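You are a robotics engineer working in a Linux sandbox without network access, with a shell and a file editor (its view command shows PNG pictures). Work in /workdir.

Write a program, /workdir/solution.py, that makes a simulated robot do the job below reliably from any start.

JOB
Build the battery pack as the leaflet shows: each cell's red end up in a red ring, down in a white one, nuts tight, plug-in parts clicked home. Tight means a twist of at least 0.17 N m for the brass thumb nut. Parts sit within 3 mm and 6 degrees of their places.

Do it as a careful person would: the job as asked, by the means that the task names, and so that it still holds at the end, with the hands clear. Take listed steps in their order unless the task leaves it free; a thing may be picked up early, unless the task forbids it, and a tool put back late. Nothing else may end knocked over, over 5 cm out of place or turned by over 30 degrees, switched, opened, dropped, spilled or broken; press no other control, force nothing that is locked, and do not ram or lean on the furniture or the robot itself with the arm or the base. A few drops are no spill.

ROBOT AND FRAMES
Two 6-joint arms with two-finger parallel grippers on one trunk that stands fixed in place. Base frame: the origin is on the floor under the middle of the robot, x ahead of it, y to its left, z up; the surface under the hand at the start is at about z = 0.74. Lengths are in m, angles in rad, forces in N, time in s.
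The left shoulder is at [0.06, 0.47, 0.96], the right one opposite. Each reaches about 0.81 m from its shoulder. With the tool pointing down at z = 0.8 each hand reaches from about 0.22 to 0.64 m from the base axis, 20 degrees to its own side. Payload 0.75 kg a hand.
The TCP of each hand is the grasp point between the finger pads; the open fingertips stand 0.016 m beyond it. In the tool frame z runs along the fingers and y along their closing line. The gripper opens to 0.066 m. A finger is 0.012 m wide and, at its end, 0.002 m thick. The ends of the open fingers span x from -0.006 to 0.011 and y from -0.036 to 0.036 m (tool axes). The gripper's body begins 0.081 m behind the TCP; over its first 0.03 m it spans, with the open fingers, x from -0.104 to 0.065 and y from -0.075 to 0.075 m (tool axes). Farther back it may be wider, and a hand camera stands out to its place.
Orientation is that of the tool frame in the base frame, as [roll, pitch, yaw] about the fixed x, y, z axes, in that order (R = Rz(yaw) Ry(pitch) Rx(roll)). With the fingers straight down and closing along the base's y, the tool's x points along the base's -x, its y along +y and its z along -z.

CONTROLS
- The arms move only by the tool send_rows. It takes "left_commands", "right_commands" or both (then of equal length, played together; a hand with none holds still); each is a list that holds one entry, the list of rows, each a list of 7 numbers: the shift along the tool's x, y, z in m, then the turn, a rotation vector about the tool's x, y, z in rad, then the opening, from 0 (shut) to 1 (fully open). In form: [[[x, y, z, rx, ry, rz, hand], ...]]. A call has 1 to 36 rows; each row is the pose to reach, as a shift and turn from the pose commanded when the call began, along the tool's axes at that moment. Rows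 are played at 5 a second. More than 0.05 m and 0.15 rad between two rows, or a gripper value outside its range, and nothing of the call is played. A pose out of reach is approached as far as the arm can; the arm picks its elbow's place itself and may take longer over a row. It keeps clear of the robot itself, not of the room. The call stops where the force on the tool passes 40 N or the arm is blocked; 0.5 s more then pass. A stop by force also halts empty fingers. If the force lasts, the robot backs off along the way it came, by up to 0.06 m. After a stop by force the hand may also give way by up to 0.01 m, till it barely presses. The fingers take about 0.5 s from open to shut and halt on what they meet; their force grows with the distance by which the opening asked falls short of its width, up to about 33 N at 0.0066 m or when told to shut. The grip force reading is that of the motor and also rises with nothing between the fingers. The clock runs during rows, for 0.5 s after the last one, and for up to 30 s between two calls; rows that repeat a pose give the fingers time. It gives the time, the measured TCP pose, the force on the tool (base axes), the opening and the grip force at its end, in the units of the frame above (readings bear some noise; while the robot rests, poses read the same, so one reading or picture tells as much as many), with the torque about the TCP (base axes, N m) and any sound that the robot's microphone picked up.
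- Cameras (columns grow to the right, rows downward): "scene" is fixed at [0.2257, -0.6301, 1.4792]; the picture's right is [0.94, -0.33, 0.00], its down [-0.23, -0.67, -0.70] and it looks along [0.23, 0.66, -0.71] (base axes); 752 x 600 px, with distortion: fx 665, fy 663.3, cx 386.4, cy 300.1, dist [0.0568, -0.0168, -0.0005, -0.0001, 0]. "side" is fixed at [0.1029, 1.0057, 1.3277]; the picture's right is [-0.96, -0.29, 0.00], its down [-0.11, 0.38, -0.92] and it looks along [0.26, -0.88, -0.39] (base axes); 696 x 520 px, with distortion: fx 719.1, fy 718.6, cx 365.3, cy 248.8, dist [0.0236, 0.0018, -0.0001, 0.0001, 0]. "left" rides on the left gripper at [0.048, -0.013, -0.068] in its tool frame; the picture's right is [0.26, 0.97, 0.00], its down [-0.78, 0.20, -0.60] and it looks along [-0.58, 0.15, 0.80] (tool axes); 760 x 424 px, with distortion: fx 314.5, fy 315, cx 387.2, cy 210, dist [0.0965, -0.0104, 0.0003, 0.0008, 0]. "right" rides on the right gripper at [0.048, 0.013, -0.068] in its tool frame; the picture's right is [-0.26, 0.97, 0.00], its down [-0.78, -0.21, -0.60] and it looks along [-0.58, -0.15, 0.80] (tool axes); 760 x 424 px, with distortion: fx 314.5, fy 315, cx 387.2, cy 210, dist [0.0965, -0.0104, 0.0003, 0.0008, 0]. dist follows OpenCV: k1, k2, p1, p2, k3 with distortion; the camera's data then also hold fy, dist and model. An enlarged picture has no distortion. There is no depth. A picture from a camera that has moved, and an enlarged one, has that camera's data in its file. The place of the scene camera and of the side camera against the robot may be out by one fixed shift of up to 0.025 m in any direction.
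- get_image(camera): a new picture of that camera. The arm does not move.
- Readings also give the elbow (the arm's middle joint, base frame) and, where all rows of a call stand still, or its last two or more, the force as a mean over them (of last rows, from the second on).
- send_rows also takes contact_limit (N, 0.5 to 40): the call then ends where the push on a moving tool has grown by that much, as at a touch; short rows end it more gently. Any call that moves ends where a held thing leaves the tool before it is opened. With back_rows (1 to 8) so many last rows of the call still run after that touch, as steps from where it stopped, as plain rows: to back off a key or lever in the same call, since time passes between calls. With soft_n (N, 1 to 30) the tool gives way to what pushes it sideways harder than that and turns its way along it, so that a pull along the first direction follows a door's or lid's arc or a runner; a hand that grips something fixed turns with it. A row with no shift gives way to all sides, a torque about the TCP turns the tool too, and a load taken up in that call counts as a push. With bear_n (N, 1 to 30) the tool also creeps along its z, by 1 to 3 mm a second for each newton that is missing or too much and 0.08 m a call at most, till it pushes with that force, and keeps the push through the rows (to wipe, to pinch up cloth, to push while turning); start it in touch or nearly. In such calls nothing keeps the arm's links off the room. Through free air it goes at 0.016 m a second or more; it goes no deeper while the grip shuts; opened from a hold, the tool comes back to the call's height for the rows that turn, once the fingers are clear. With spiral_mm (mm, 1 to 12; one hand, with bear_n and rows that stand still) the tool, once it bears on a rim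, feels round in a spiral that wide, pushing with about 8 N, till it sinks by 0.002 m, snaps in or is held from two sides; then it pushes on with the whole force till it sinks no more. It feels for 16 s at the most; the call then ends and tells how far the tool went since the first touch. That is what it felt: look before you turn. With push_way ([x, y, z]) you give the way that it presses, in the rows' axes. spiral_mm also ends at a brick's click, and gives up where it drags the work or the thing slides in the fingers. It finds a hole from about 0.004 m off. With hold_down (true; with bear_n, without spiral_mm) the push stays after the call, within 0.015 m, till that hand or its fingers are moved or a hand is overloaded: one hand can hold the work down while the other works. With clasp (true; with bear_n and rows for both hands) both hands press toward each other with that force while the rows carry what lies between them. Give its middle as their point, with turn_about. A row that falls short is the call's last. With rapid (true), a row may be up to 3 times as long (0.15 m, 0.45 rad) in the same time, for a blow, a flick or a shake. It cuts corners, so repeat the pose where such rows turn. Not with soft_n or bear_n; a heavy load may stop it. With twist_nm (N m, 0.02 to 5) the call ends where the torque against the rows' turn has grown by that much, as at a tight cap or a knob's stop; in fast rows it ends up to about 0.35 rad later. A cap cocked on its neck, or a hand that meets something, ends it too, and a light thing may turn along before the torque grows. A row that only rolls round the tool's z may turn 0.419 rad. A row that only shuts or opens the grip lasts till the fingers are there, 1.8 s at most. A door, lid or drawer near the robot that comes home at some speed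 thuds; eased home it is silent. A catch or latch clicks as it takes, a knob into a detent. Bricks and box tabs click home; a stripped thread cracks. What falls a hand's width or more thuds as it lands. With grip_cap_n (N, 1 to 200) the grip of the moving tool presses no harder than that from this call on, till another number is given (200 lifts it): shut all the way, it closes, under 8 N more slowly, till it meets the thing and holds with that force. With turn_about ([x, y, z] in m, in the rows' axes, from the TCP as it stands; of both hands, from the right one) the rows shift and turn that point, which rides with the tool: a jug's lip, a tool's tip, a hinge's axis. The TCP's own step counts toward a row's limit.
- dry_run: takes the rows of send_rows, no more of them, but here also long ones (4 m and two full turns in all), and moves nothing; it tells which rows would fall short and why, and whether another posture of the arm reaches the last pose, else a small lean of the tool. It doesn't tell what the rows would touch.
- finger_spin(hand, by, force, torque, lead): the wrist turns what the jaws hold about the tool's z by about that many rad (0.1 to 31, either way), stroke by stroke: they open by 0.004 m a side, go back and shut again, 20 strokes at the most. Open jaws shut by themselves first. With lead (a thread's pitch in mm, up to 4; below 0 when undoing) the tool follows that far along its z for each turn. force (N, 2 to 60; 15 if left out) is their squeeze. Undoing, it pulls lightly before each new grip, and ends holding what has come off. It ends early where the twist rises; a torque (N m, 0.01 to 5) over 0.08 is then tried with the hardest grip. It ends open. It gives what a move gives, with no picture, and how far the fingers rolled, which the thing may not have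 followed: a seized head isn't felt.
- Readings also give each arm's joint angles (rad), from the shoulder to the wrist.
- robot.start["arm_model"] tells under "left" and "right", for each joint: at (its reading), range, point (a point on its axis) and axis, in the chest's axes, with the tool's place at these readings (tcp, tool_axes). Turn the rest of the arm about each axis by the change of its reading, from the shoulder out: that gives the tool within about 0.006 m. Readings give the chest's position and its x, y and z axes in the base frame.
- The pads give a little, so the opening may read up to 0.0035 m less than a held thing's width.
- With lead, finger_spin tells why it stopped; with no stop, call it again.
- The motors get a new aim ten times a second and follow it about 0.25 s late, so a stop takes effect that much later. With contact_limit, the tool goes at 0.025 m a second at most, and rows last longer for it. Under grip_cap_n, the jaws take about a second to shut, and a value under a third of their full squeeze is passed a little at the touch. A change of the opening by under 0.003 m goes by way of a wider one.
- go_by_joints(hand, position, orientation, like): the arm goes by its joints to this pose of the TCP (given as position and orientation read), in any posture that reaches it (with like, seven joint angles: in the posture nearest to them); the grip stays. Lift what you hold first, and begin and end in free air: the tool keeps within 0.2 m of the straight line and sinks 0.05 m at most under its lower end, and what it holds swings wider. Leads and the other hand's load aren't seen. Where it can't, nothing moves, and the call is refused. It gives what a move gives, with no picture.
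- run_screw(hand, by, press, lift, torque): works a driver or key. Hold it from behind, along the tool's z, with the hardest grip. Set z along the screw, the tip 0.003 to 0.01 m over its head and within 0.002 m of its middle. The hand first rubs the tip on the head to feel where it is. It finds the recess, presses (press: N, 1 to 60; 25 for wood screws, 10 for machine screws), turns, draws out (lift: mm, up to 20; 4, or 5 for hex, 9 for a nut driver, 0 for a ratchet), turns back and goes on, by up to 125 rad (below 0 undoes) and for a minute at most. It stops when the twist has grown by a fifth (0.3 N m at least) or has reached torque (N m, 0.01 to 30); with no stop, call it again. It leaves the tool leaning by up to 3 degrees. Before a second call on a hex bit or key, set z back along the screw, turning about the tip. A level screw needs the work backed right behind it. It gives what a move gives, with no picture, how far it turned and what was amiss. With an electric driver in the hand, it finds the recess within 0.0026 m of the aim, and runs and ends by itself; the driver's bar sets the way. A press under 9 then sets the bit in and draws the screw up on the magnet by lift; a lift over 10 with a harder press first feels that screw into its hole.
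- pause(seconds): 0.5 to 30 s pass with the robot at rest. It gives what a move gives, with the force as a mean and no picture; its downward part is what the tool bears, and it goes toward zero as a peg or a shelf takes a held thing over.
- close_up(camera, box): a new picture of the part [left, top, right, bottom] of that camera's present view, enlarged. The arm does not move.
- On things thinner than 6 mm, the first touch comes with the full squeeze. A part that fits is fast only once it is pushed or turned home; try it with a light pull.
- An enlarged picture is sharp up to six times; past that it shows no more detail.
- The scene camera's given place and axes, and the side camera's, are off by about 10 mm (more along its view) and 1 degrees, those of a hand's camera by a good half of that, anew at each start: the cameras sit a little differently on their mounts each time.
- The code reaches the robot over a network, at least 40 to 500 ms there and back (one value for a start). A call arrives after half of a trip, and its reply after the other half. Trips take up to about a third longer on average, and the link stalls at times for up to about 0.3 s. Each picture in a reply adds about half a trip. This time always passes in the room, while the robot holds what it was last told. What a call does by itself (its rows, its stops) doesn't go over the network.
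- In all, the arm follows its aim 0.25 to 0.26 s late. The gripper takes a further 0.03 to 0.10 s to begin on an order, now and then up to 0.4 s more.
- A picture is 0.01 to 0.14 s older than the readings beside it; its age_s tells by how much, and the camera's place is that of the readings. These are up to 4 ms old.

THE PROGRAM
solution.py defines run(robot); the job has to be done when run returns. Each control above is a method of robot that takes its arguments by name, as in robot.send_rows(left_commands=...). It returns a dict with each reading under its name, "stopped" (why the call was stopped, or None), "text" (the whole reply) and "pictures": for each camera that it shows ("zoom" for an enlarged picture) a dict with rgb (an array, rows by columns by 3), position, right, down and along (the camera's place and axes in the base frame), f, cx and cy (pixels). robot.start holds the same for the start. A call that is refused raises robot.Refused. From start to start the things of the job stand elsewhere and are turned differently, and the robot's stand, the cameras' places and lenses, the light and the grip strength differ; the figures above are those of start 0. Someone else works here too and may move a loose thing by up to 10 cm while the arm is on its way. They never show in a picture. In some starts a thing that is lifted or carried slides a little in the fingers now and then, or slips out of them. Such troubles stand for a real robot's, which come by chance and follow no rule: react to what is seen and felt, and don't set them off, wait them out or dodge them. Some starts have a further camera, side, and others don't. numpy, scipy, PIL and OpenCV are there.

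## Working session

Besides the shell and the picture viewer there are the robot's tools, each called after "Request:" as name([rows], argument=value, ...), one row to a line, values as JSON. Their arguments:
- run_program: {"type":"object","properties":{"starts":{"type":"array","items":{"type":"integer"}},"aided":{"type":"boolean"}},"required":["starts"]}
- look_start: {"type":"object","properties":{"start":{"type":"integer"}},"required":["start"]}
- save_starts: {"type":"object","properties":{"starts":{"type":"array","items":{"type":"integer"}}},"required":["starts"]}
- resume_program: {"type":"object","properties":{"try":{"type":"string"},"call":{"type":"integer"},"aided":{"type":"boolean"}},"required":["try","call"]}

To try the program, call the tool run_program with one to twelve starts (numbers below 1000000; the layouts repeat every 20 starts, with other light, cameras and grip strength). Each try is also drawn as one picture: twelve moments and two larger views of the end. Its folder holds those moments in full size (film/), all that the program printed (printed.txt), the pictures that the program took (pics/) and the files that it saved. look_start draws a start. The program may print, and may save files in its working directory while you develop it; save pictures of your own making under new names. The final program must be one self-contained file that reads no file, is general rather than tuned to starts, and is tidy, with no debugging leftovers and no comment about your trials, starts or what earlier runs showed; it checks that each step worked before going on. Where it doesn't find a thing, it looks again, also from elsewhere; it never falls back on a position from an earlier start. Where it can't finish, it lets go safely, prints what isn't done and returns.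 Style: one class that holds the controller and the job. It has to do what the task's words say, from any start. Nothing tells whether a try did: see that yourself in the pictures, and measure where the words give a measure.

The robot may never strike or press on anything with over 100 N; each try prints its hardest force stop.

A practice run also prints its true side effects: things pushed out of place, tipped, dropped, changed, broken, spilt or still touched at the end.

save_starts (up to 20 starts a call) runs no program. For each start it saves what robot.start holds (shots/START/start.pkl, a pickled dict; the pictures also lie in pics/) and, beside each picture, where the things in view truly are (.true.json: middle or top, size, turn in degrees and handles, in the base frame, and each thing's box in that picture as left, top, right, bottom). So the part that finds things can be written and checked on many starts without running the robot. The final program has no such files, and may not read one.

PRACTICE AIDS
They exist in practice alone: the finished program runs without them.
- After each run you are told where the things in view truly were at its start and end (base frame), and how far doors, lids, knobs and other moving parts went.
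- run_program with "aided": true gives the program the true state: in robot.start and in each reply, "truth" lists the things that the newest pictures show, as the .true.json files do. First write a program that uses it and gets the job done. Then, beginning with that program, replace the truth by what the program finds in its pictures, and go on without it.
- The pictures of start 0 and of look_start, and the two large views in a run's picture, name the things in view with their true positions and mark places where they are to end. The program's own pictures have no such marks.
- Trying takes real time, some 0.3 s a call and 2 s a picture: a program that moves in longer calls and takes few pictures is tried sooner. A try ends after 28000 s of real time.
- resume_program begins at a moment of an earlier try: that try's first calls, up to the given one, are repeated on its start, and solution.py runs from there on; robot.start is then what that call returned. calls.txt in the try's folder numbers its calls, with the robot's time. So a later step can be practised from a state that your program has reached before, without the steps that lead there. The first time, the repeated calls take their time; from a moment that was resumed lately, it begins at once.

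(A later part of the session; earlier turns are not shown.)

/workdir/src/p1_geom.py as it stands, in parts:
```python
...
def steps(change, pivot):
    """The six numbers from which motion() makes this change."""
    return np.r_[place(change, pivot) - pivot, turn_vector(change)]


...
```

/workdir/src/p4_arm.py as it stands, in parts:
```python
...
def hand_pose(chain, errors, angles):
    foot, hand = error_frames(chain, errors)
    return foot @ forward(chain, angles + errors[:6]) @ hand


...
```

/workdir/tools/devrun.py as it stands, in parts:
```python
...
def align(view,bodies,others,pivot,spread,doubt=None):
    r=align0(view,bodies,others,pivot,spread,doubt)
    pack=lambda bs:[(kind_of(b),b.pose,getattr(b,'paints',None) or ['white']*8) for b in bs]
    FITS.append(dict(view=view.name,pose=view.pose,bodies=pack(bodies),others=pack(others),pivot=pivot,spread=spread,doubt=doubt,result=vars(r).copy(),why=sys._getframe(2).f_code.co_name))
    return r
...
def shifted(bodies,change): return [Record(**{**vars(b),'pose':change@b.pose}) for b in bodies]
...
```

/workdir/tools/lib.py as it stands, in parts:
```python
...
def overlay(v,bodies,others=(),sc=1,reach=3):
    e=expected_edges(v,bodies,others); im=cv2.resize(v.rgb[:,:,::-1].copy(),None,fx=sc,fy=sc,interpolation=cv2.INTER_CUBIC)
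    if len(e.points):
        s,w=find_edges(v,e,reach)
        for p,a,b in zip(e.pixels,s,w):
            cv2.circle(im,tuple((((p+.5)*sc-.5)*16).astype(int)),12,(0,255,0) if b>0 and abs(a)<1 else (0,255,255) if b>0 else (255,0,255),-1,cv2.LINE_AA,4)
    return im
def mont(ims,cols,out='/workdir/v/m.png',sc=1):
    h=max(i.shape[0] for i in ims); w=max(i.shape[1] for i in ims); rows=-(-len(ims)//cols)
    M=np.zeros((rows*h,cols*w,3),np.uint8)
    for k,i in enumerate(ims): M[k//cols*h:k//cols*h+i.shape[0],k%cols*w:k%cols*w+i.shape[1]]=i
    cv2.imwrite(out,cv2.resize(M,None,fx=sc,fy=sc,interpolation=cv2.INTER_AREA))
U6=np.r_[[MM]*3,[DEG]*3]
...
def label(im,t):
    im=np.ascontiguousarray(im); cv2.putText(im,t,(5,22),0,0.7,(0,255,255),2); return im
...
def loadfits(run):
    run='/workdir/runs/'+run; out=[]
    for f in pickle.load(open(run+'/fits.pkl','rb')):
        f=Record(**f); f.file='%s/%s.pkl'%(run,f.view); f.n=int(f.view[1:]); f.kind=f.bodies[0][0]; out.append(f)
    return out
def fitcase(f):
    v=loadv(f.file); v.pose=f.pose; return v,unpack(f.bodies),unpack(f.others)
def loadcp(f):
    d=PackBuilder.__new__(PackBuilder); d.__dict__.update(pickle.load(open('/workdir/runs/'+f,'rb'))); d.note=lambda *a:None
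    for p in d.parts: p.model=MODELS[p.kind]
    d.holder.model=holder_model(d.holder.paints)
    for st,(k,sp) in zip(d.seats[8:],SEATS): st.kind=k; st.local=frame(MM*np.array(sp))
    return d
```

View /workdir/v/m.png

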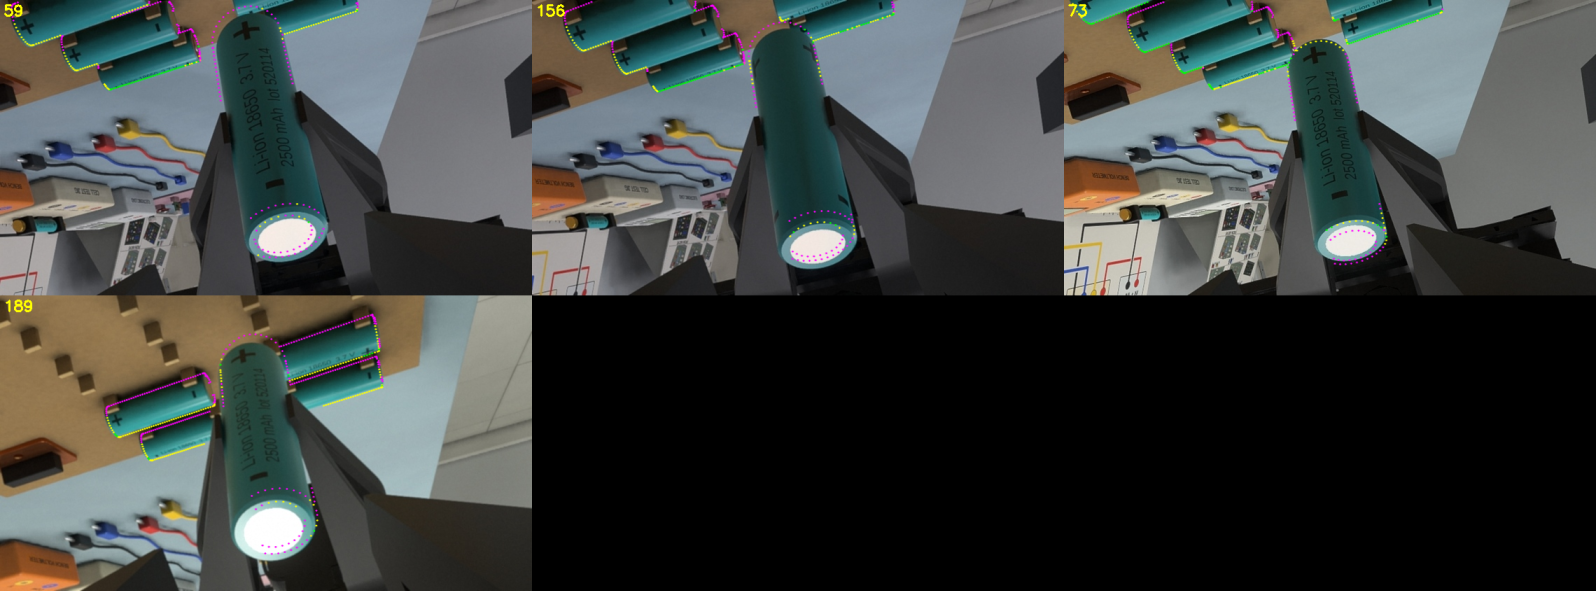

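```bash
cd /workdir; cat > tools/after.py <<'E'
exec(open('/workdir/tools/lib.py').read())
# after.py cols scale run:N[:kind[:index]] ...  overlay after the (re-run) fit
ims=[]
for a in sys.argv[3:]:
    p=a.split(':'); run=p[0] if '_' in p[0] else '032_start'+p[0]
    fs=[f for f in loadfits(run) if f.n==int(p[1]) and (len(p)<3 or f.kind==p[2])]
    f=fs[int(p[3]) if len(p)>3 else -1]; v,b,o=fitcase(f)
    r=align(v,b,o,f.pivot,f.spread,f.doubt)
    print(a,f.why,round(f.result['share'],2),'->',round(r.share,2),round(r.count),steps(r.change,f.pivot)/U6)
    ims.append(label(overlay(v,shifted(b,r.change),o),a))
mont(ims,int(sys.argv[1]),sc=float(sys.argv[2]))
E
python3 tools/after.py 2 1 23:59 23:156 25:73 30:198
```

```text
23:59 <genexpr> 0.44 -> 0.43 41 [-0.4   3.15  1.16 -1.17 -0.1  -0.13]
23:156 <genexpr> 0.48 -> 0.38 37 [ 0.06  1.71  1.83 -1.82  0.56  0.32]
25:73 <genexpr> 0.4 -> 0.36 36 [ 0.34  6.54 -1.59 -2.48 -0.24 -0.31]
30:198 <genexpr> 0.41 -> 0.34 31 [ 1.9   4.66  0.32 -1.36 -0.17 -0.18]
```

View /workdir/v/m.png

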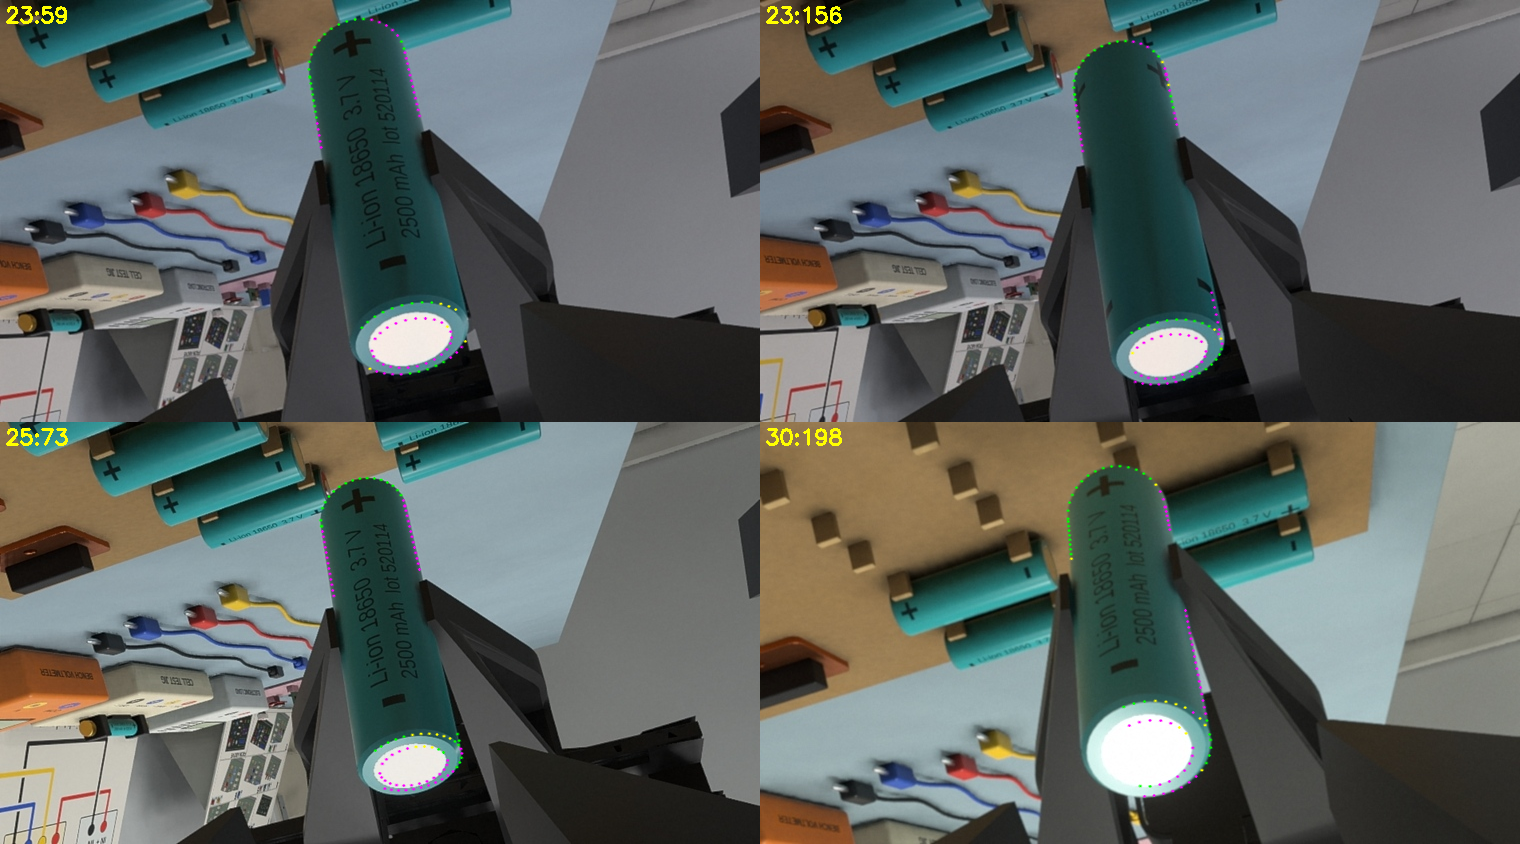

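```bash
cd /workdir; for r in 27:566 32:746 20:1063 23:581; do n=${r#*:}; echo == $r; awk -v n=$n '$1>=n-12 && $1<=n+12' runs/032_start${r%:*}/log.txt | grep -v "base v" | cut -c1-150; done
```

```text
== 27:566
554 t1116   step right 2.5 [-1.5  1.6  0.8  0.  -0.1  0.1] [-2.5, -1.6, 1.9]
555 t1117   step right 6.0 [-1.2  1.8  6.9 -0.1  0.1  0.1] [-0.5, 1.5, 3.3]
556 t1118   step right 3.81 [-1.5  2.1  5.2  0.1 -0.1  0.1] [0.6, 2.1, 3.3]
557 t1120   step right 3.0 [-1.5  2.   2.6  0.2 -0.   0.1] [0.4, 3.5, 3.4]
558 t1121   step right 2.62 [-1.   2.2  2.5  0.3 -0.  -0. ] [0.5, 1.8, 6.8]
559 t1122   step right 2.46 [-0.7  2.4  2.6  0.4 -0.1  0. ] [-0.8, 1.4, 8.3]
563 t1128 pack v0563 0.64 169 [-0.1  1.1 -0.  -0.   0.  -0.1] [0.4 0.5 0.6 0.1 0.2 0.2]
563 t1128 fit v0563 cover 0.87 264 [-0.3  0.1  0.6 -0.   0.1 -0. ] [0.3 0.3 0.3 0.1 0.2 0.1]
563 t1128 CHECKPOINT seat11 time 1128.3 real 1593 cpu 130
563 t1128 SEAT nut [-72.   0.  98.] 1.0
563 t1128 hold nut left 0.14 24.0 30.0 210.0 [0.  0.  9.5]
566 t1140 fit v0566 nut 0.32 23 [ 0.3 -0.8  0.8 -0.2  0.1  0.1] [0.2 0.2 0.2 0.5 0.5 8. ]
566 t1140 TROUBLE the nut is not where it was
570 t1146 fit v0570 holder 0.7 678 [-0.  -0.2  0.  -0.   0.   0.1] [0.1 0.1 0.  0.  0.  0.1]
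572 t1155 fit v0572 nut 0.47 17 [-2.4 -0.9 -0.1  0.  -0.  -0. ] [0.5 0.4 1.  0.5 0.5 8. ]
572 t1155 seen nut [555.1  92.9 745.3] 180 [np.float64(0.47)]
572 t1155 SEAT nut [-72.   0.  98.] 1.0
572 t1155 hold nut left 0.14 24.0 30.0 210.0 [0.  0.  9.5]
574 t1161 fit v0574 nut 0.26 18 [ 1.2 -0.6  0.3 -0.2  0.1  0. ] [0.2 0.2 0.3 0.6 0.5 8. ]
574 t1161 TROUBLE the nut is not where it was
578 t1168 fit v0578 holder 0.71 686 [ 0.1 -0.2  0.  -0.   0.  -0. ] [0.1 0.1 0.  0.  0.  0.1]
== 32:746
734 t1588 fit v0734 nut 0.91 53 [-0.  -0.   0.   0.1  0.2 -0. ] [0.1 0.1 0.1 0.3 0.3 1.5]
734 t1588 grip [ 3.7 -0.6  7.5] [-18.2   3.1 -54.3]
734 t1588 pack v0734 0.7 295 [-0.4 -0.   0.6 -0.2 -0.1 -0. ] [0.1 0.1 0.2 0.1 0.1 0.1]
735 t1592   step right 5.81 [ 0.8  0.1  3.9  0.1  0.6 -0.1] [2.3, 1.4, 2.0]
736 t1593   step right 2.5 [-0.1 -0.4  1.3  0.   0.6 -0.2] [3.0, 1.3, 2.2]
737 t1594   step right 2.0 [ 0.3 -0.4  0.   0.   0.4  0.1] [2.4, 1.2, 2.8]
737 t1594 entry
738 t1596   step right 2.5 [ 0.6 -0.8  2.7  0.   0.4  0.1] [-2.2, -2.6, 6.3]
739 t1597   step right 2.5 [ 1.1 -0.6  2.6 -0.1  0.2 -0.2] [-0.1, -2.6, 11.9]
740 t1599   step right 2.5 [ 1.2 -0.5  2.5 -0.  -0.  -0.4] [-3.1, -5.1, 12.0]
742 t1603 fit v0742 nut 0.57 32 [-1.8  1.   0.9 -1.1 -2.1 -0.1] [0.3 0.2 0.4 0.5 0.5 1.5]
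742 t1603 grip [ 4.8 -0.3  6.2] [-15.9   3.4 -54.9]
742 t1603 pack v0742 0.83 63 [-0.3  0.6  0.6 -0.2  0.1 -0. ] [0.1 0.1 0.1 0.2 0.1 0.2]
742 t1603 nut started [-0.9 -0.2  6.1]
744 t1608 tighten right 0.73 6.0 85.89
746 t1615 pack v0746 0.88 80 [-0.  -0.1  0.9 -0.1  0.2  0.1] [0.1 0.  0.1 0.2 0.1 0.1]
746 t1615 fit v0746 nut 0.28 11 [-0.8 -0.3 -1.4  0.2 -0.4  0. ] [0.2 0.2 0.8 0.5 0.5 0.5]
746 t1615 TROUBLE the nut is not seen on its stud
751 t1627 fit v0751 holder 0.69 551 [ 0.9 -0.4  0.  -0.   0.  -0. ] [0.1 0.1 0.  0.  0.  0.1]
751 t1627 SEAT nut [72.  0. 98.] 1.0
751 t1627 tighten right 0.73 6.0 85.89
754 t1646 pack v0754 0.88 80 [-0.9  0.2  0.9 -0.1  0.2  0.1] [0.1 0.  0.1 0.2 0.1 0.1]
754 t1646 fit v0754 nut 0.3 12 [-0.9 -0.2 -1.   0.1 -0.4  0. ] [0.2 0.2 0.7 0.5 0.5 0.5]
754 t1646 TROUBLE the nut is not seen on its stud
== 20:1063
1051 t2388   step right 2.0 [-1.5  0.9  1.5  0.3 -0.1 -0.1] [-6.3, -2.9, 1.4]
1051 t2388 entry
1052 t2390   step right 3.05 [-1.5  0.9  5.4  0.3 -0.1 -0.1] [-1.4, -1.0, 2.1]
1053 t2391   step right 2.99 [-1.5  1.3  5.3  0.4 -0.1  0.1] [-4.3, -2.2, 2.8]
1054 t2393   step right 2.89 [-1.3  1.7  3.7  0.6 -0.2 -0.1] [2.5, 1.7, 6.8]
1055 t2394   step right 2.5 [-1.2  1.7  3.7  0.7 -0.3  0.2] [1.0, -0.6, 8.6]
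1056 t2396   step right 2.5 [-0.9  1.7  3.4  0.7 -0.2 -0.2] [1.1, 1.8, 8.9]
1057 t2397   step right 2.5 [-0.8  1.7  2.6  0.7 -0.2 -0.2] [-4.6, -3.5, 9.3]
1057 t2397 entered 2.61
1062 t2407 pack v1062 0.7 265 [ 1.2  0.1 -0.9  0.2 -0.  -0.2] [0.2 0.1 0.2 0.1 0.1 0.1]
1063 t2407 pack v1063 0.68 104 [-1.   0.4  0.2 -0.2  0.3  0.2] [0.  0.2 0.1 0.2 0.2 0.1]
1063 t2407 fit v1062 fuse 0.44 25 [ 0.   0.  -1.   0.5  0.   0. ] [0.1 0.1 0.1 0.6 0.1 0.1]
1063 t2407 fit v1062 fuse 0.44 25 [ 0.   0.  -1.1  0.6  0.   0. ] [0.1 0.1 0.1 0.7 0.1 0.1]
1063 t2407 TROUBLE the fuse is not seen in the fingers
1067 t2418 fit v1067 holder 0.56 600 [-0.1 -0.1 -0.  -0.   0.  -0.2] [0.1 0.1 0.  0.  0.  0.1]
1067 t2418 SEAT fuse [-36.    8.   10.3] 1.0
1071 t2438 pack v1071 0.65 225 [ 0.8 -0.3 -0.9  0.   0.  -0.1] [0.2 0.1 0.2 0.1 0.1 0.1]
1072 t2438 pack v1072 0.71 110 [-0.9  0.4  0.4  0.   0.3  0.2] [0.  0.2 0.1 0.2 0.1 0.1]
1072 t2438 fit v1071 fuse 0.46 26 [ 0.  -0.3 -0.6  1.1  0.1 -0. ] [0.1 0.1 0.1 0.5 0.1 0.1]
1072 t2438 grip [8.3 0.  7.1] [-36.   -0.  -44.5]
1073 t2442   step right 7.12 [-2.7 -0.6 -2.9  0.1  0.4  0.4] [3.6, 2.7, 3.3]
1075 t2443 pack v1075 0.6 203 [ 0.7 -0.2 -0.9 -0.   0.  -0.3] [0.2 0.1 0.2 0.1 0.1 0.1]
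== 23:581
569 t1046   step right 2.5 [ 0.3  0.7  3.6  0.5 -0.6  0.1] [-0.8, -0.9, 4.4]
570 t1047   step right 2.5 [ 0.4  1.3  2.9  0.6 -0.5  0. ] [-4.4, -2.0, 6.0]
571 t1048   step right 2.5 [ 0.6  1.4 -1.3  0.4 -0.2  0.1] [-1.2, -0.2, 2.5]
572 t1050   step right 6.0 [ 0.3  1.3  7.7  0.4 -0.3  0.1] [-1.0, 0.6, 3.2]
573 t1051   step right 4.24 [ 0.3  1.4  5.1  0.4 -0.2  0. ] [1.1, 2.0, 6.2]
574 t1052   step right 3.0 [ 0.2  1.3  3.9  0.4 -0.4 -0. ] [-2.7, -0.2, 7.0]
575 t1053   step right 3.0 [ 0.2  1.3  3.4  0.5 -0.3 -0.1] [3.3, 3.3, 9.3]
576 t1054   step right 3.0 [ 0.3  1.2  2.1  0.6 -0.4 -0.2] [2.6, 2.1, 9.3]
577 t1056   step right 2.1 [ 0.4  1.2  2.   0.7 -0.1 -0.2] [-4.7, -1.6, 12.8]
578 t1057   step right 2.0 [ 0.4  1.1  1.9  0.7 -0.1 -0.2] [5.4, 4.8, 15.3]
581 t1062 REPLY send_rows stopped in row 5 (right hand): the force on the tool passed its limit at 40 N (the readings are from after the stop); the co
581 t1062 TROUBLE the right hand was held up (stopped in row 5 (right hand): the force on the tool passed its limit at 40 N (the readings are from aft
582 t1064 REPLY send_rows None | ['stops so far: 1, the hardest at 40 N']
588 t1076 fit v0588 holder 0.55 281 [ 0.1 -0.2 -0.  -0.  -0.  -0.1] [0.1 0.1 0.  0.  0.  0.1]
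588 t1076 SEAT cover [ 0.  0. 90.] 1.0
588 t1076 hold cover right 0.51 59.0 33.0 180.0 [0.  0.  4.5]
591 t1091 fit v0591 cover 0.8 194 [-11.4   0.3   3.8  -7.9   0.1  -9.1] [0.1 0.3 0.2 0.2 0.2 0.1]
592 t1094   step right 17.15 [ 0.3 -1.3 10.8  0.   0.5  0.2] [9.8, 8.3, -1.7]
593 t1095   step right 6.0 [ 1.5 -1.3  5.8 -0.   0.  -0.2] [-0.5, 0.2, 3.7]
```

```bash
cd /workdir; python3 tools/after.py 3 0.7 27:566 27:574 32:746:nut 32:742:nut 20:1062:fuse 20:1071:fuse 32:722:nut 23:591 20:1063:holder; awk '$1>=700 && $1<=735' runs/032_start32/log.txt | grep -v "base v" | cut -c1-130
```

```text
27:566 locate 0.33 -> 0.23 16 [ 0.24 -0.65  0.9  -0.09  0.2  -0.05]
27:574 locate 0.27 -> 0.23 16 [-1.55  3.03  4.74 -0.73 -0.7  -0.15]
32:746:nut sight_nut 0.28 -> 0.26 10 [-0.83 -0.28 -1.13  0.15 -0.39  0.  ]
32:742:nut check_grip 0.56 -> 0.55 33 [-2.65  1.42  1.91 -0.57 -0.91 -0.04]
20:1062:fuse check_grip 0.44 -> 0.44 25 [ 0.    0.02 -1.07  0.57  0.04  0.  ]
20:1071:fuse check_grip 0.44 -> 0.46 16 [ 0.07  0.04  4.22  5.04  0.36 -0.07]
32:722:nut check_grip 0.58 -> 0.6 30 [-0.21 -0.26 -0.41 -0.35 -4.83 -0.02]
23:591 locate 0.78 -> 0.85 207 [-11.23  -0.11   4.38  -8.34  -0.26  -8.85]
20:1063:holder line_up 0.68 -> 0.67 102 [-1.02  0.41  0.19 -0.22  0.27  0.19]
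700 t1507 hold nut right 0.67 24.0 12.0 345.0 [0.  0.  9.5]
703 t1519 fit v0703 nut 0.7 34 [0.5 0.2 0.3 0.2 0.  0.1] [0.1 0.1 0.3 0.4 0.3 8. ]
704 t1521   step right 16.98 [-0.6 -0.1 14.6  0.1  0.2  0.1] [0.3, 1.3, 3.6]
705 t1523   step right 8.03 [-1.2 -1.4  4.8 -0.3  0.5 -0. ] [-2.2, -2.5, 2.7]
706 t1524   step right 4.76 [0.7 0.4 2.6 0.4 0.  0.1] [1.8, 1.7, 3.0]
707 t1526   step right 2.62 [ 0.4 -0.   0.9  0.4  0.   0.1] [0.7, 1.5, 3.1]
708 t1528 gripped nut 22.6
711 t1534 fit v0711 nut 0.93 48 [ 0.  -0.4 -0.  -0.4 -0.3 -0. ] [0.1 0.1 0.1 0.2 0.4 1.5]
711 t1534 grip [ 2.  -0.1  4.8] [-12.3   0.3 -56. ]
711 t1534 pack v0711 0.67 136 [-3.2 -1.3  0.3  0.3 -0.2 -2.2] [0.1 0.1 0.2 0.1 0.1 0.1]
712 t1537   step right 10.0 [ 0.2  0.   4.8 -0.2  0.2  0.1] [1.6, 0.8, 2.2]
713 t1539   step right 4.84 [ 0.3 -0.2  0.8 -0.2  0.2 -0. ] [2.8, 0.2, 3.6]
714 t1539 fit v0714 nut 0.93 49 [-0.  -0.   0.   0.   0.2  0. ] [0.1 0.1 0.1 0.3 0.4 1.5]
714 t1539 grip [ 2.  -0.   4.7] [-12.3   0.1 -56. ]
714 t1539 pack v0714 0.61 148 [-0.2 -0.3  0.5  0.3 -0.1 -0.2] [0.1 0.1 0.1 0.1 0.1 0.1]
715 t1542   step right 7.12 [-0.4 -0.   4.9 -0.2  0.3  0. ] [1.9, 1.2, 2.7]
716 t1543   step right 2.72 [-0.3 -0.1  2.3 -0.2  0.3  0. ] [1.6, 0.0, 3.7]
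717 t1545   step right 2.34 [-0.2  0.   0.8 -0.2  0.3  0.3] [0.2, 1.0, 3.8]
717 t1545 entry
718 t1546   step right 2.66 [-0.1 -0.4  2.7 -0.2  0.3  0.1] [0.4, -0.5, 5.9]
719 t1548   step right 2.5 [ 0.2 -0.2  2.5  0.4  0.3 -0.3] [2.8, 1.5, 11.4]
720 t1549   step right 2.49 [ 0.3 -0.1  2.5  0.1 -0.1 -0.3] [1.3, -0.4, 13.1]
722 t1553 fit v0722 nut 0.6 29 [ 0.6 -0.7 -1.3 -0.9 -6.1 -0.1] [0.3 0.2 0.3 0.7 0.5 1.5]
722 t1553 grip [ 0.7 -0.8  6.3] [ -6.3   0.5 -56.9]
722 t1553 pack v0722 0.9 65 [-0.4  0.3  0.6 -0.3  0.   0.2] [0.1 0.1 0.1 0.2 0.1 0.1]
722 t1553 nut started [ 1.3 -0.9  3.2]
725 t1561 fit v0725 nut 0.73 43 [ -0.7  -0.3  -1.7 -12.5  -1.5   0.4] [0.1 0.1 0.2 0.3 0.5 1.5]
725 t1561 grip [ 3.6 -0.6  7.6] [-18.2   3.5 -54.2]
725 t1561 pack v0725 0.31 74 [-0.9  3.  -0.2  0.2 -0.   1.3] [0.1 0.4 0.3 0.3 0.1 0.1]
725 t1561 TROUBLE the pack is not where it was
729 t1570 fit v0729 holder 0.62 471 [  2.8 -25.4   0.   -0.    0.    1.7] [0.1 0.1 0.  0.  0.  0.1]
729 t1570 SEAT nut [72.  0. 98.] 1.0
732 t1585 fit v0732 nut 0.95 56 [-0.  -0.1 -0.   0.1  0.2 -0. ] [0.1 0.1 0.1 0.3 0.3 1.5]
732 t1585 grip [ 3.7 -0.6  7.6] [-18.2   3.2 -54.2]
732 t1585 pack v0732 0.72 306 [-0.2 -0.4  0.4 -0.2 -0.1 -0.1] [0.1 0.1 0.2 0.1 0.1 0.1]
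733 t1588   step right 5.35 [-0.7 -0.3 -1.3 -0.1  0.5  0.1] [1.5, 0.3, 2.8]
734 t1588 fit v0734 nut 0.91 53 [-0.  -0.   0.   0.1  0.2 -0. ] [0.1 0.1 0.1 0.3 0.3 1.5]
734 t1588 grip [ 3.7 -0.6  7.5] [-18.2   3.1 -54.3]
734 t1588 pack v0734 0.7 295 [-0.4 -0.   0.6 -0.2 -0.1 -0. ] [0.1 0.1 0.2 0.1 0.1 0.1]
735 t1592   step right 5.81 [ 0.8  0.1  3.9  0.1  0.6 -0.1] [2.3, 1.4, 2.0]
```

View /workdir/v/m.png

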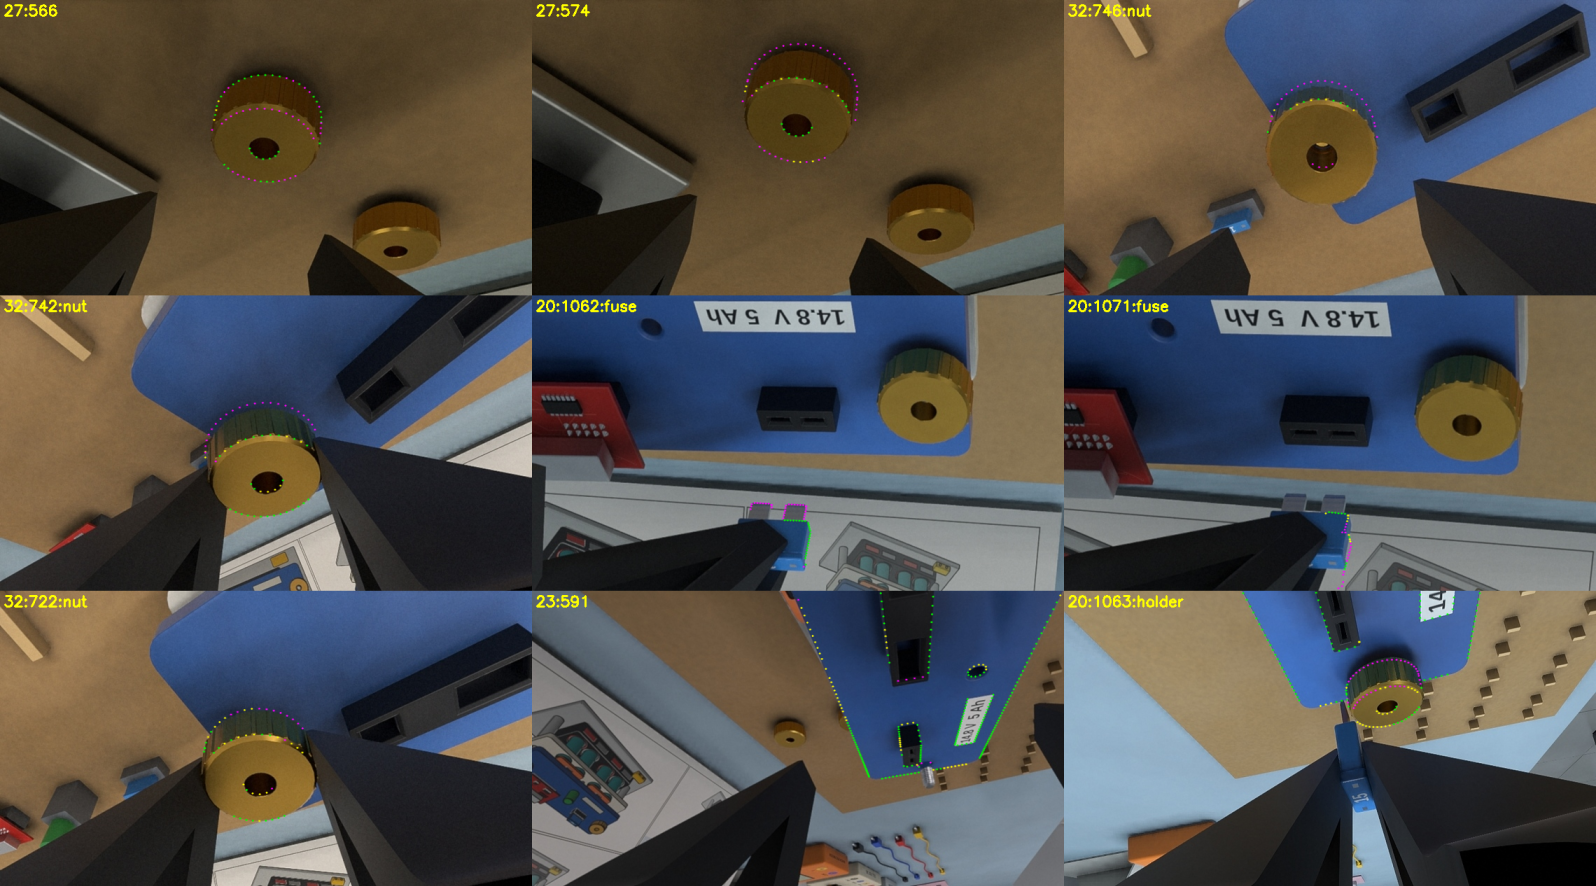

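```bash
cd /workdir; cat > tools/stats.py <<'E'
import sys,glob,re,collections,numpy as np
pat=sys.argv[1]; S=collections.defaultdict(list); E=collections.defaultdict(list); T=collections.defaultdict(list)
for f in sorted(glob.glob('/workdir/runs/%s/log.txt'%pat)):
    kind=None; n=0; last=None; t0=0
    for l in open(f):
        w=l.split()
        if len(w)<3: continue
        if w[2]=='SEAT':
            if kind is None: t0=float(w[1][1:])
            kind=w[3]
        elif w[2]=='step': last=[float(x) for x in re.findall(r'-?\d+\.\d*',l[l.index('['):])]
        elif w[2]=='entry': n+=1; E[kind].append((np.hypot(*last[:2]),f.split('/')[-2][-2:],w[0]))
        elif w[2]=='CHECKPOINT' and kind: S[kind].append(n); T[kind].append(float(w[1][1:])-t0); n=0; kind=None
for k in S: print(k,'tries',dict(collections.Counter(S[k])),'lateral at entry p50/p90/max',np.percentile([e[0] for e in E[k]],[50,90,100]).round(1),'time',np.median(T[k]))
E
python3 tools/stats.py '032_*'; cat > tools/t.py <<'E'
exec(open('/workdir/tools/lib.py').read())
def dump(run,cp,a,b):
    d=loadcp(run+'/'+cp)
    for t in pickle.load(open('runs/%s/trace.pkl'%run,'rb')):
        if a<=t['n']<=b:
            arm=d.left if t['side']=='left' else d.right
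            p=hand_pose(arm.chain,arm.errors,t['end'])
            print(t['n'],t['side'],p[:3,3]*1e3,'want',(t['path'][-1]-t['start'])*1e3,'got',(t['end']-t['start'])*1e3,'sag',t['sag']*1e3,t['fr'],t['F'])
np.set_printoptions(precision=1,suppress=True,linewidth=250)
dump('032_start23','cp_seat10.pkl',577,583)
dump('032_start20','cp_seat14.pkl',1047,1057)
E
python3 tools/t.py; ls runs/032_start20/pics | head -8;  ls runs/032_start20/pics | wc -l; ls runs/032_start20/v0*.pkl | wc -l; sed -n '578,583p' runs/032_start23/calls.txt | cut -c1-200
```

```text
cell tries {1: 90, 2: 1, 0: 1} lateral at entry p50/p90/max [0.8 1.5 2.4] time 81.0
grid tries {1: 11} lateral at entry p50/p90/max [0.8 1.1 1.2] time 55.0
plate tries {1: 21, 2: 1} lateral at entry p50/p90/max [0.8 1.4 5. ] time 77.5
cover tries {1: 7, 2: 1, 4: 1, 16: 1, 12: 1} lateral at entry p50/p90/max [1.  1.8 2.3] time 71.0
nut tries {1: 11, 3: 1, 0: 1, 2: 1} lateral at entry p50/p90/max [0.7 1.5 3.5] time 471.0
board tries {1: 1} lateral at entry p50/p90/max [0.5 0.5 0.5] time 42.0
fuse tries {5: 1} lateral at entry p50/p90/max [1.6 2.2 2.4] time 349.0
577 right [504.8 -40.2 836.5] want [-0.7  3.5  1.1 -1.6  0.2 -2.2] got [-1.5  3.8 -6.6  2.5  7.5  2. ] sag [  0.5  -7.8   1.6 -18.   11.5  11.4] [-1.  1.  1.  1. -1. -1.] [-4.7, -1.6, 12.8]
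578 right [504.8 -40.3 836.4] want [ 0.   3.2  2.1 -3.8 -1.3 -1.8] got [-0.2 -0.1  0.5  0.2 -0.3 -0.4] sag [  1.3  -8.1   9.3 -22.1   4.3   7.2] [-1.  1.  1.  1. -1. -1.] [5.4, 4.8, 15.3]
580 right [499.1 -59.  839.3] want [  0.5 -59.7 -44.2 -34.5  88.3  64.8] got [ -8.2 -18.3 -49.7 -61.2 111.3  83.4] sag [  0.5  -7.8   1.6 -18.   11.5  11.4] [0. 0. 0. 0. 0. 0.] [3.2, 2.8, -10.3]
581 right [489.6 -62.6 843.8] want [ 100.8 -263.4  416.3   33.3 -179.3    6. ] got [  4.  -16.    8.8 -11.4  40.3  37.5] sag [  9.3 -49.2   7.1   8.8 -11.5  -7.2] [ 0. -1. -1. -1.  1.  1.] [-10.4, -8.2, 0.4]
1047 right [509.3  -3.8 880. ] want [-27.1  -3.8   4.5  94.9  -1.  -48.1] got [-29.1  -2.7  -1.   89.1   6.9 -34.7] sag [ -1.1 -31.    1.2   2.7  -5.    2.1] [-1.  1.  1.  1. -1. -1.] [-4.7, -3.2, -3.4]
1048 right [507.5  -2.8 866.6] want [ -21.8 -101.7  281.3  156.7 -219.9 -187.5] got [ -20.8  -99.   287.6  156.6 -225.  -195.1] sag [  0.9 -32.    6.7   8.4 -12.9 -11.3] [-1. -1.  1.  1. -1. -1.] [16.1, 11.7, -2.1]
1049 right [506.8  -1.8 864. ] want [-0.5  2.7  2.7  3.8 -6.5 -2.6] got [  1.7  -4.3  20.2  10.7 -20.9  -6.8] sag [ -0.1 -34.7   0.4   8.5  -7.8  -3.7] [-1. -1.  1.  1. -1. -1.] [6.5, 6.0, 2.4]
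1050 right [506.9  -1.8 864. ] want [-1.8  2.7  1.2  1.4 -4.  -6.2] got [-0.1  0.4 -0.8 -0.1  0.4  0.2] sag [ -2.4 -27.6 -17.    1.6   6.6   0.6] [-1.  1.  1.  1. -1. -1.] [-9.7, -5.6, 1.2]
1051 right [506.8  -1.7 864.1] want [-1.7  2.7  1.3  1.3 -3.8 -6.1] got [-0.5  0.6 -0.4  2.9  0.9 -5.1] sag [ -4.  -25.3 -15.    3.1   2.2  -5.8] [-1.  1.  1.  1. -1. -1.] [-6.3, -2.9, 1.4]
1052 right [506.8  -1.7 864. ] want [-1.6  3.9  2.7  1.  -6.3 -5. ] got [ 0.   0.1  0.1  0.1 -0.2 -0.2] sag [ -2.4 -27.6 -17.    1.6   6.6   0.6] [-1.  1.  1.  1. -1. -1.] [-1.4, -1.0, 2.1]
1053 right [506.7  -1.3 863.8] want [-1.6  3.8  2.7  1.  -6.2 -4.9] got [-0.1  2.4 -3.6  1.3  2.5 -2.5] sag [ -4.  -23.8 -14.4   2.6   0.5  -4.3] [-1.  1.  1.  1. -1. -1.] [-4.3, -2.2, 2.8]
1054 right [506.9  -0.9 862.2] want [-1.8  3.7  3.   0.  -5.9 -2.8] got [  0.1  -0.4   7.9   5.9 -10.3  -5.3] sag [ -5.4 -22.4  -8.2   2.2  -8.1  -6.7] [-1.  1.  1.  1. -1. -1.] [2.5, 1.7, 6.8]
1055 right [507.   -0.9 862.2] want [-1.9  3.5  2.3 -1.6 -3.5 -3. ] got [-0.9  1.4 -1.8  2.8  2.  -6.5] sag [ -7.3 -18.3 -13.1  -3.7  -3.7  -4.1] [-1.  1.  1.  1. -1. -1.] [1.0, -0.6, 8.6]
1056 right [507.4  -0.9 861.9] want [-1.5  3.5  2.7 -2.9 -4.   1.3] got [ 0.1 -0.5  2.  -0.3 -3.6  4.9] sag [ -8.3 -16.3  -9.   -8.1  -9.3  -0.6] [-1.  1.  1.  1. -1. -1.] [1.1, 1.8, 8.9]
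1057 right [507.4  -0.9 861.1] want [-1.5  3.5  2.5 -2.6 -2.8 -2.9] got [ 0.   0.9  0.9  0.7 -1.5 -1.3] sag [-10.  -12.3  -8.3 -10.7  -9.7  -4.1] [-1.  1.  1.  1. -1. -1.] [-4.6, -3.5, 9.3]
000_left.json
000_left.png
000_right.json
000_right.png
000_scene.json
000_scene.png
000_side.json
000_side.png
458
185
578 1056.9 s send_rows
579 1058.5 s send_rows
580 1060.9 s send_rows
581 1062.5 s send_rows
582 1064.1 s send_rows
583 1065.7 s send_rows
```

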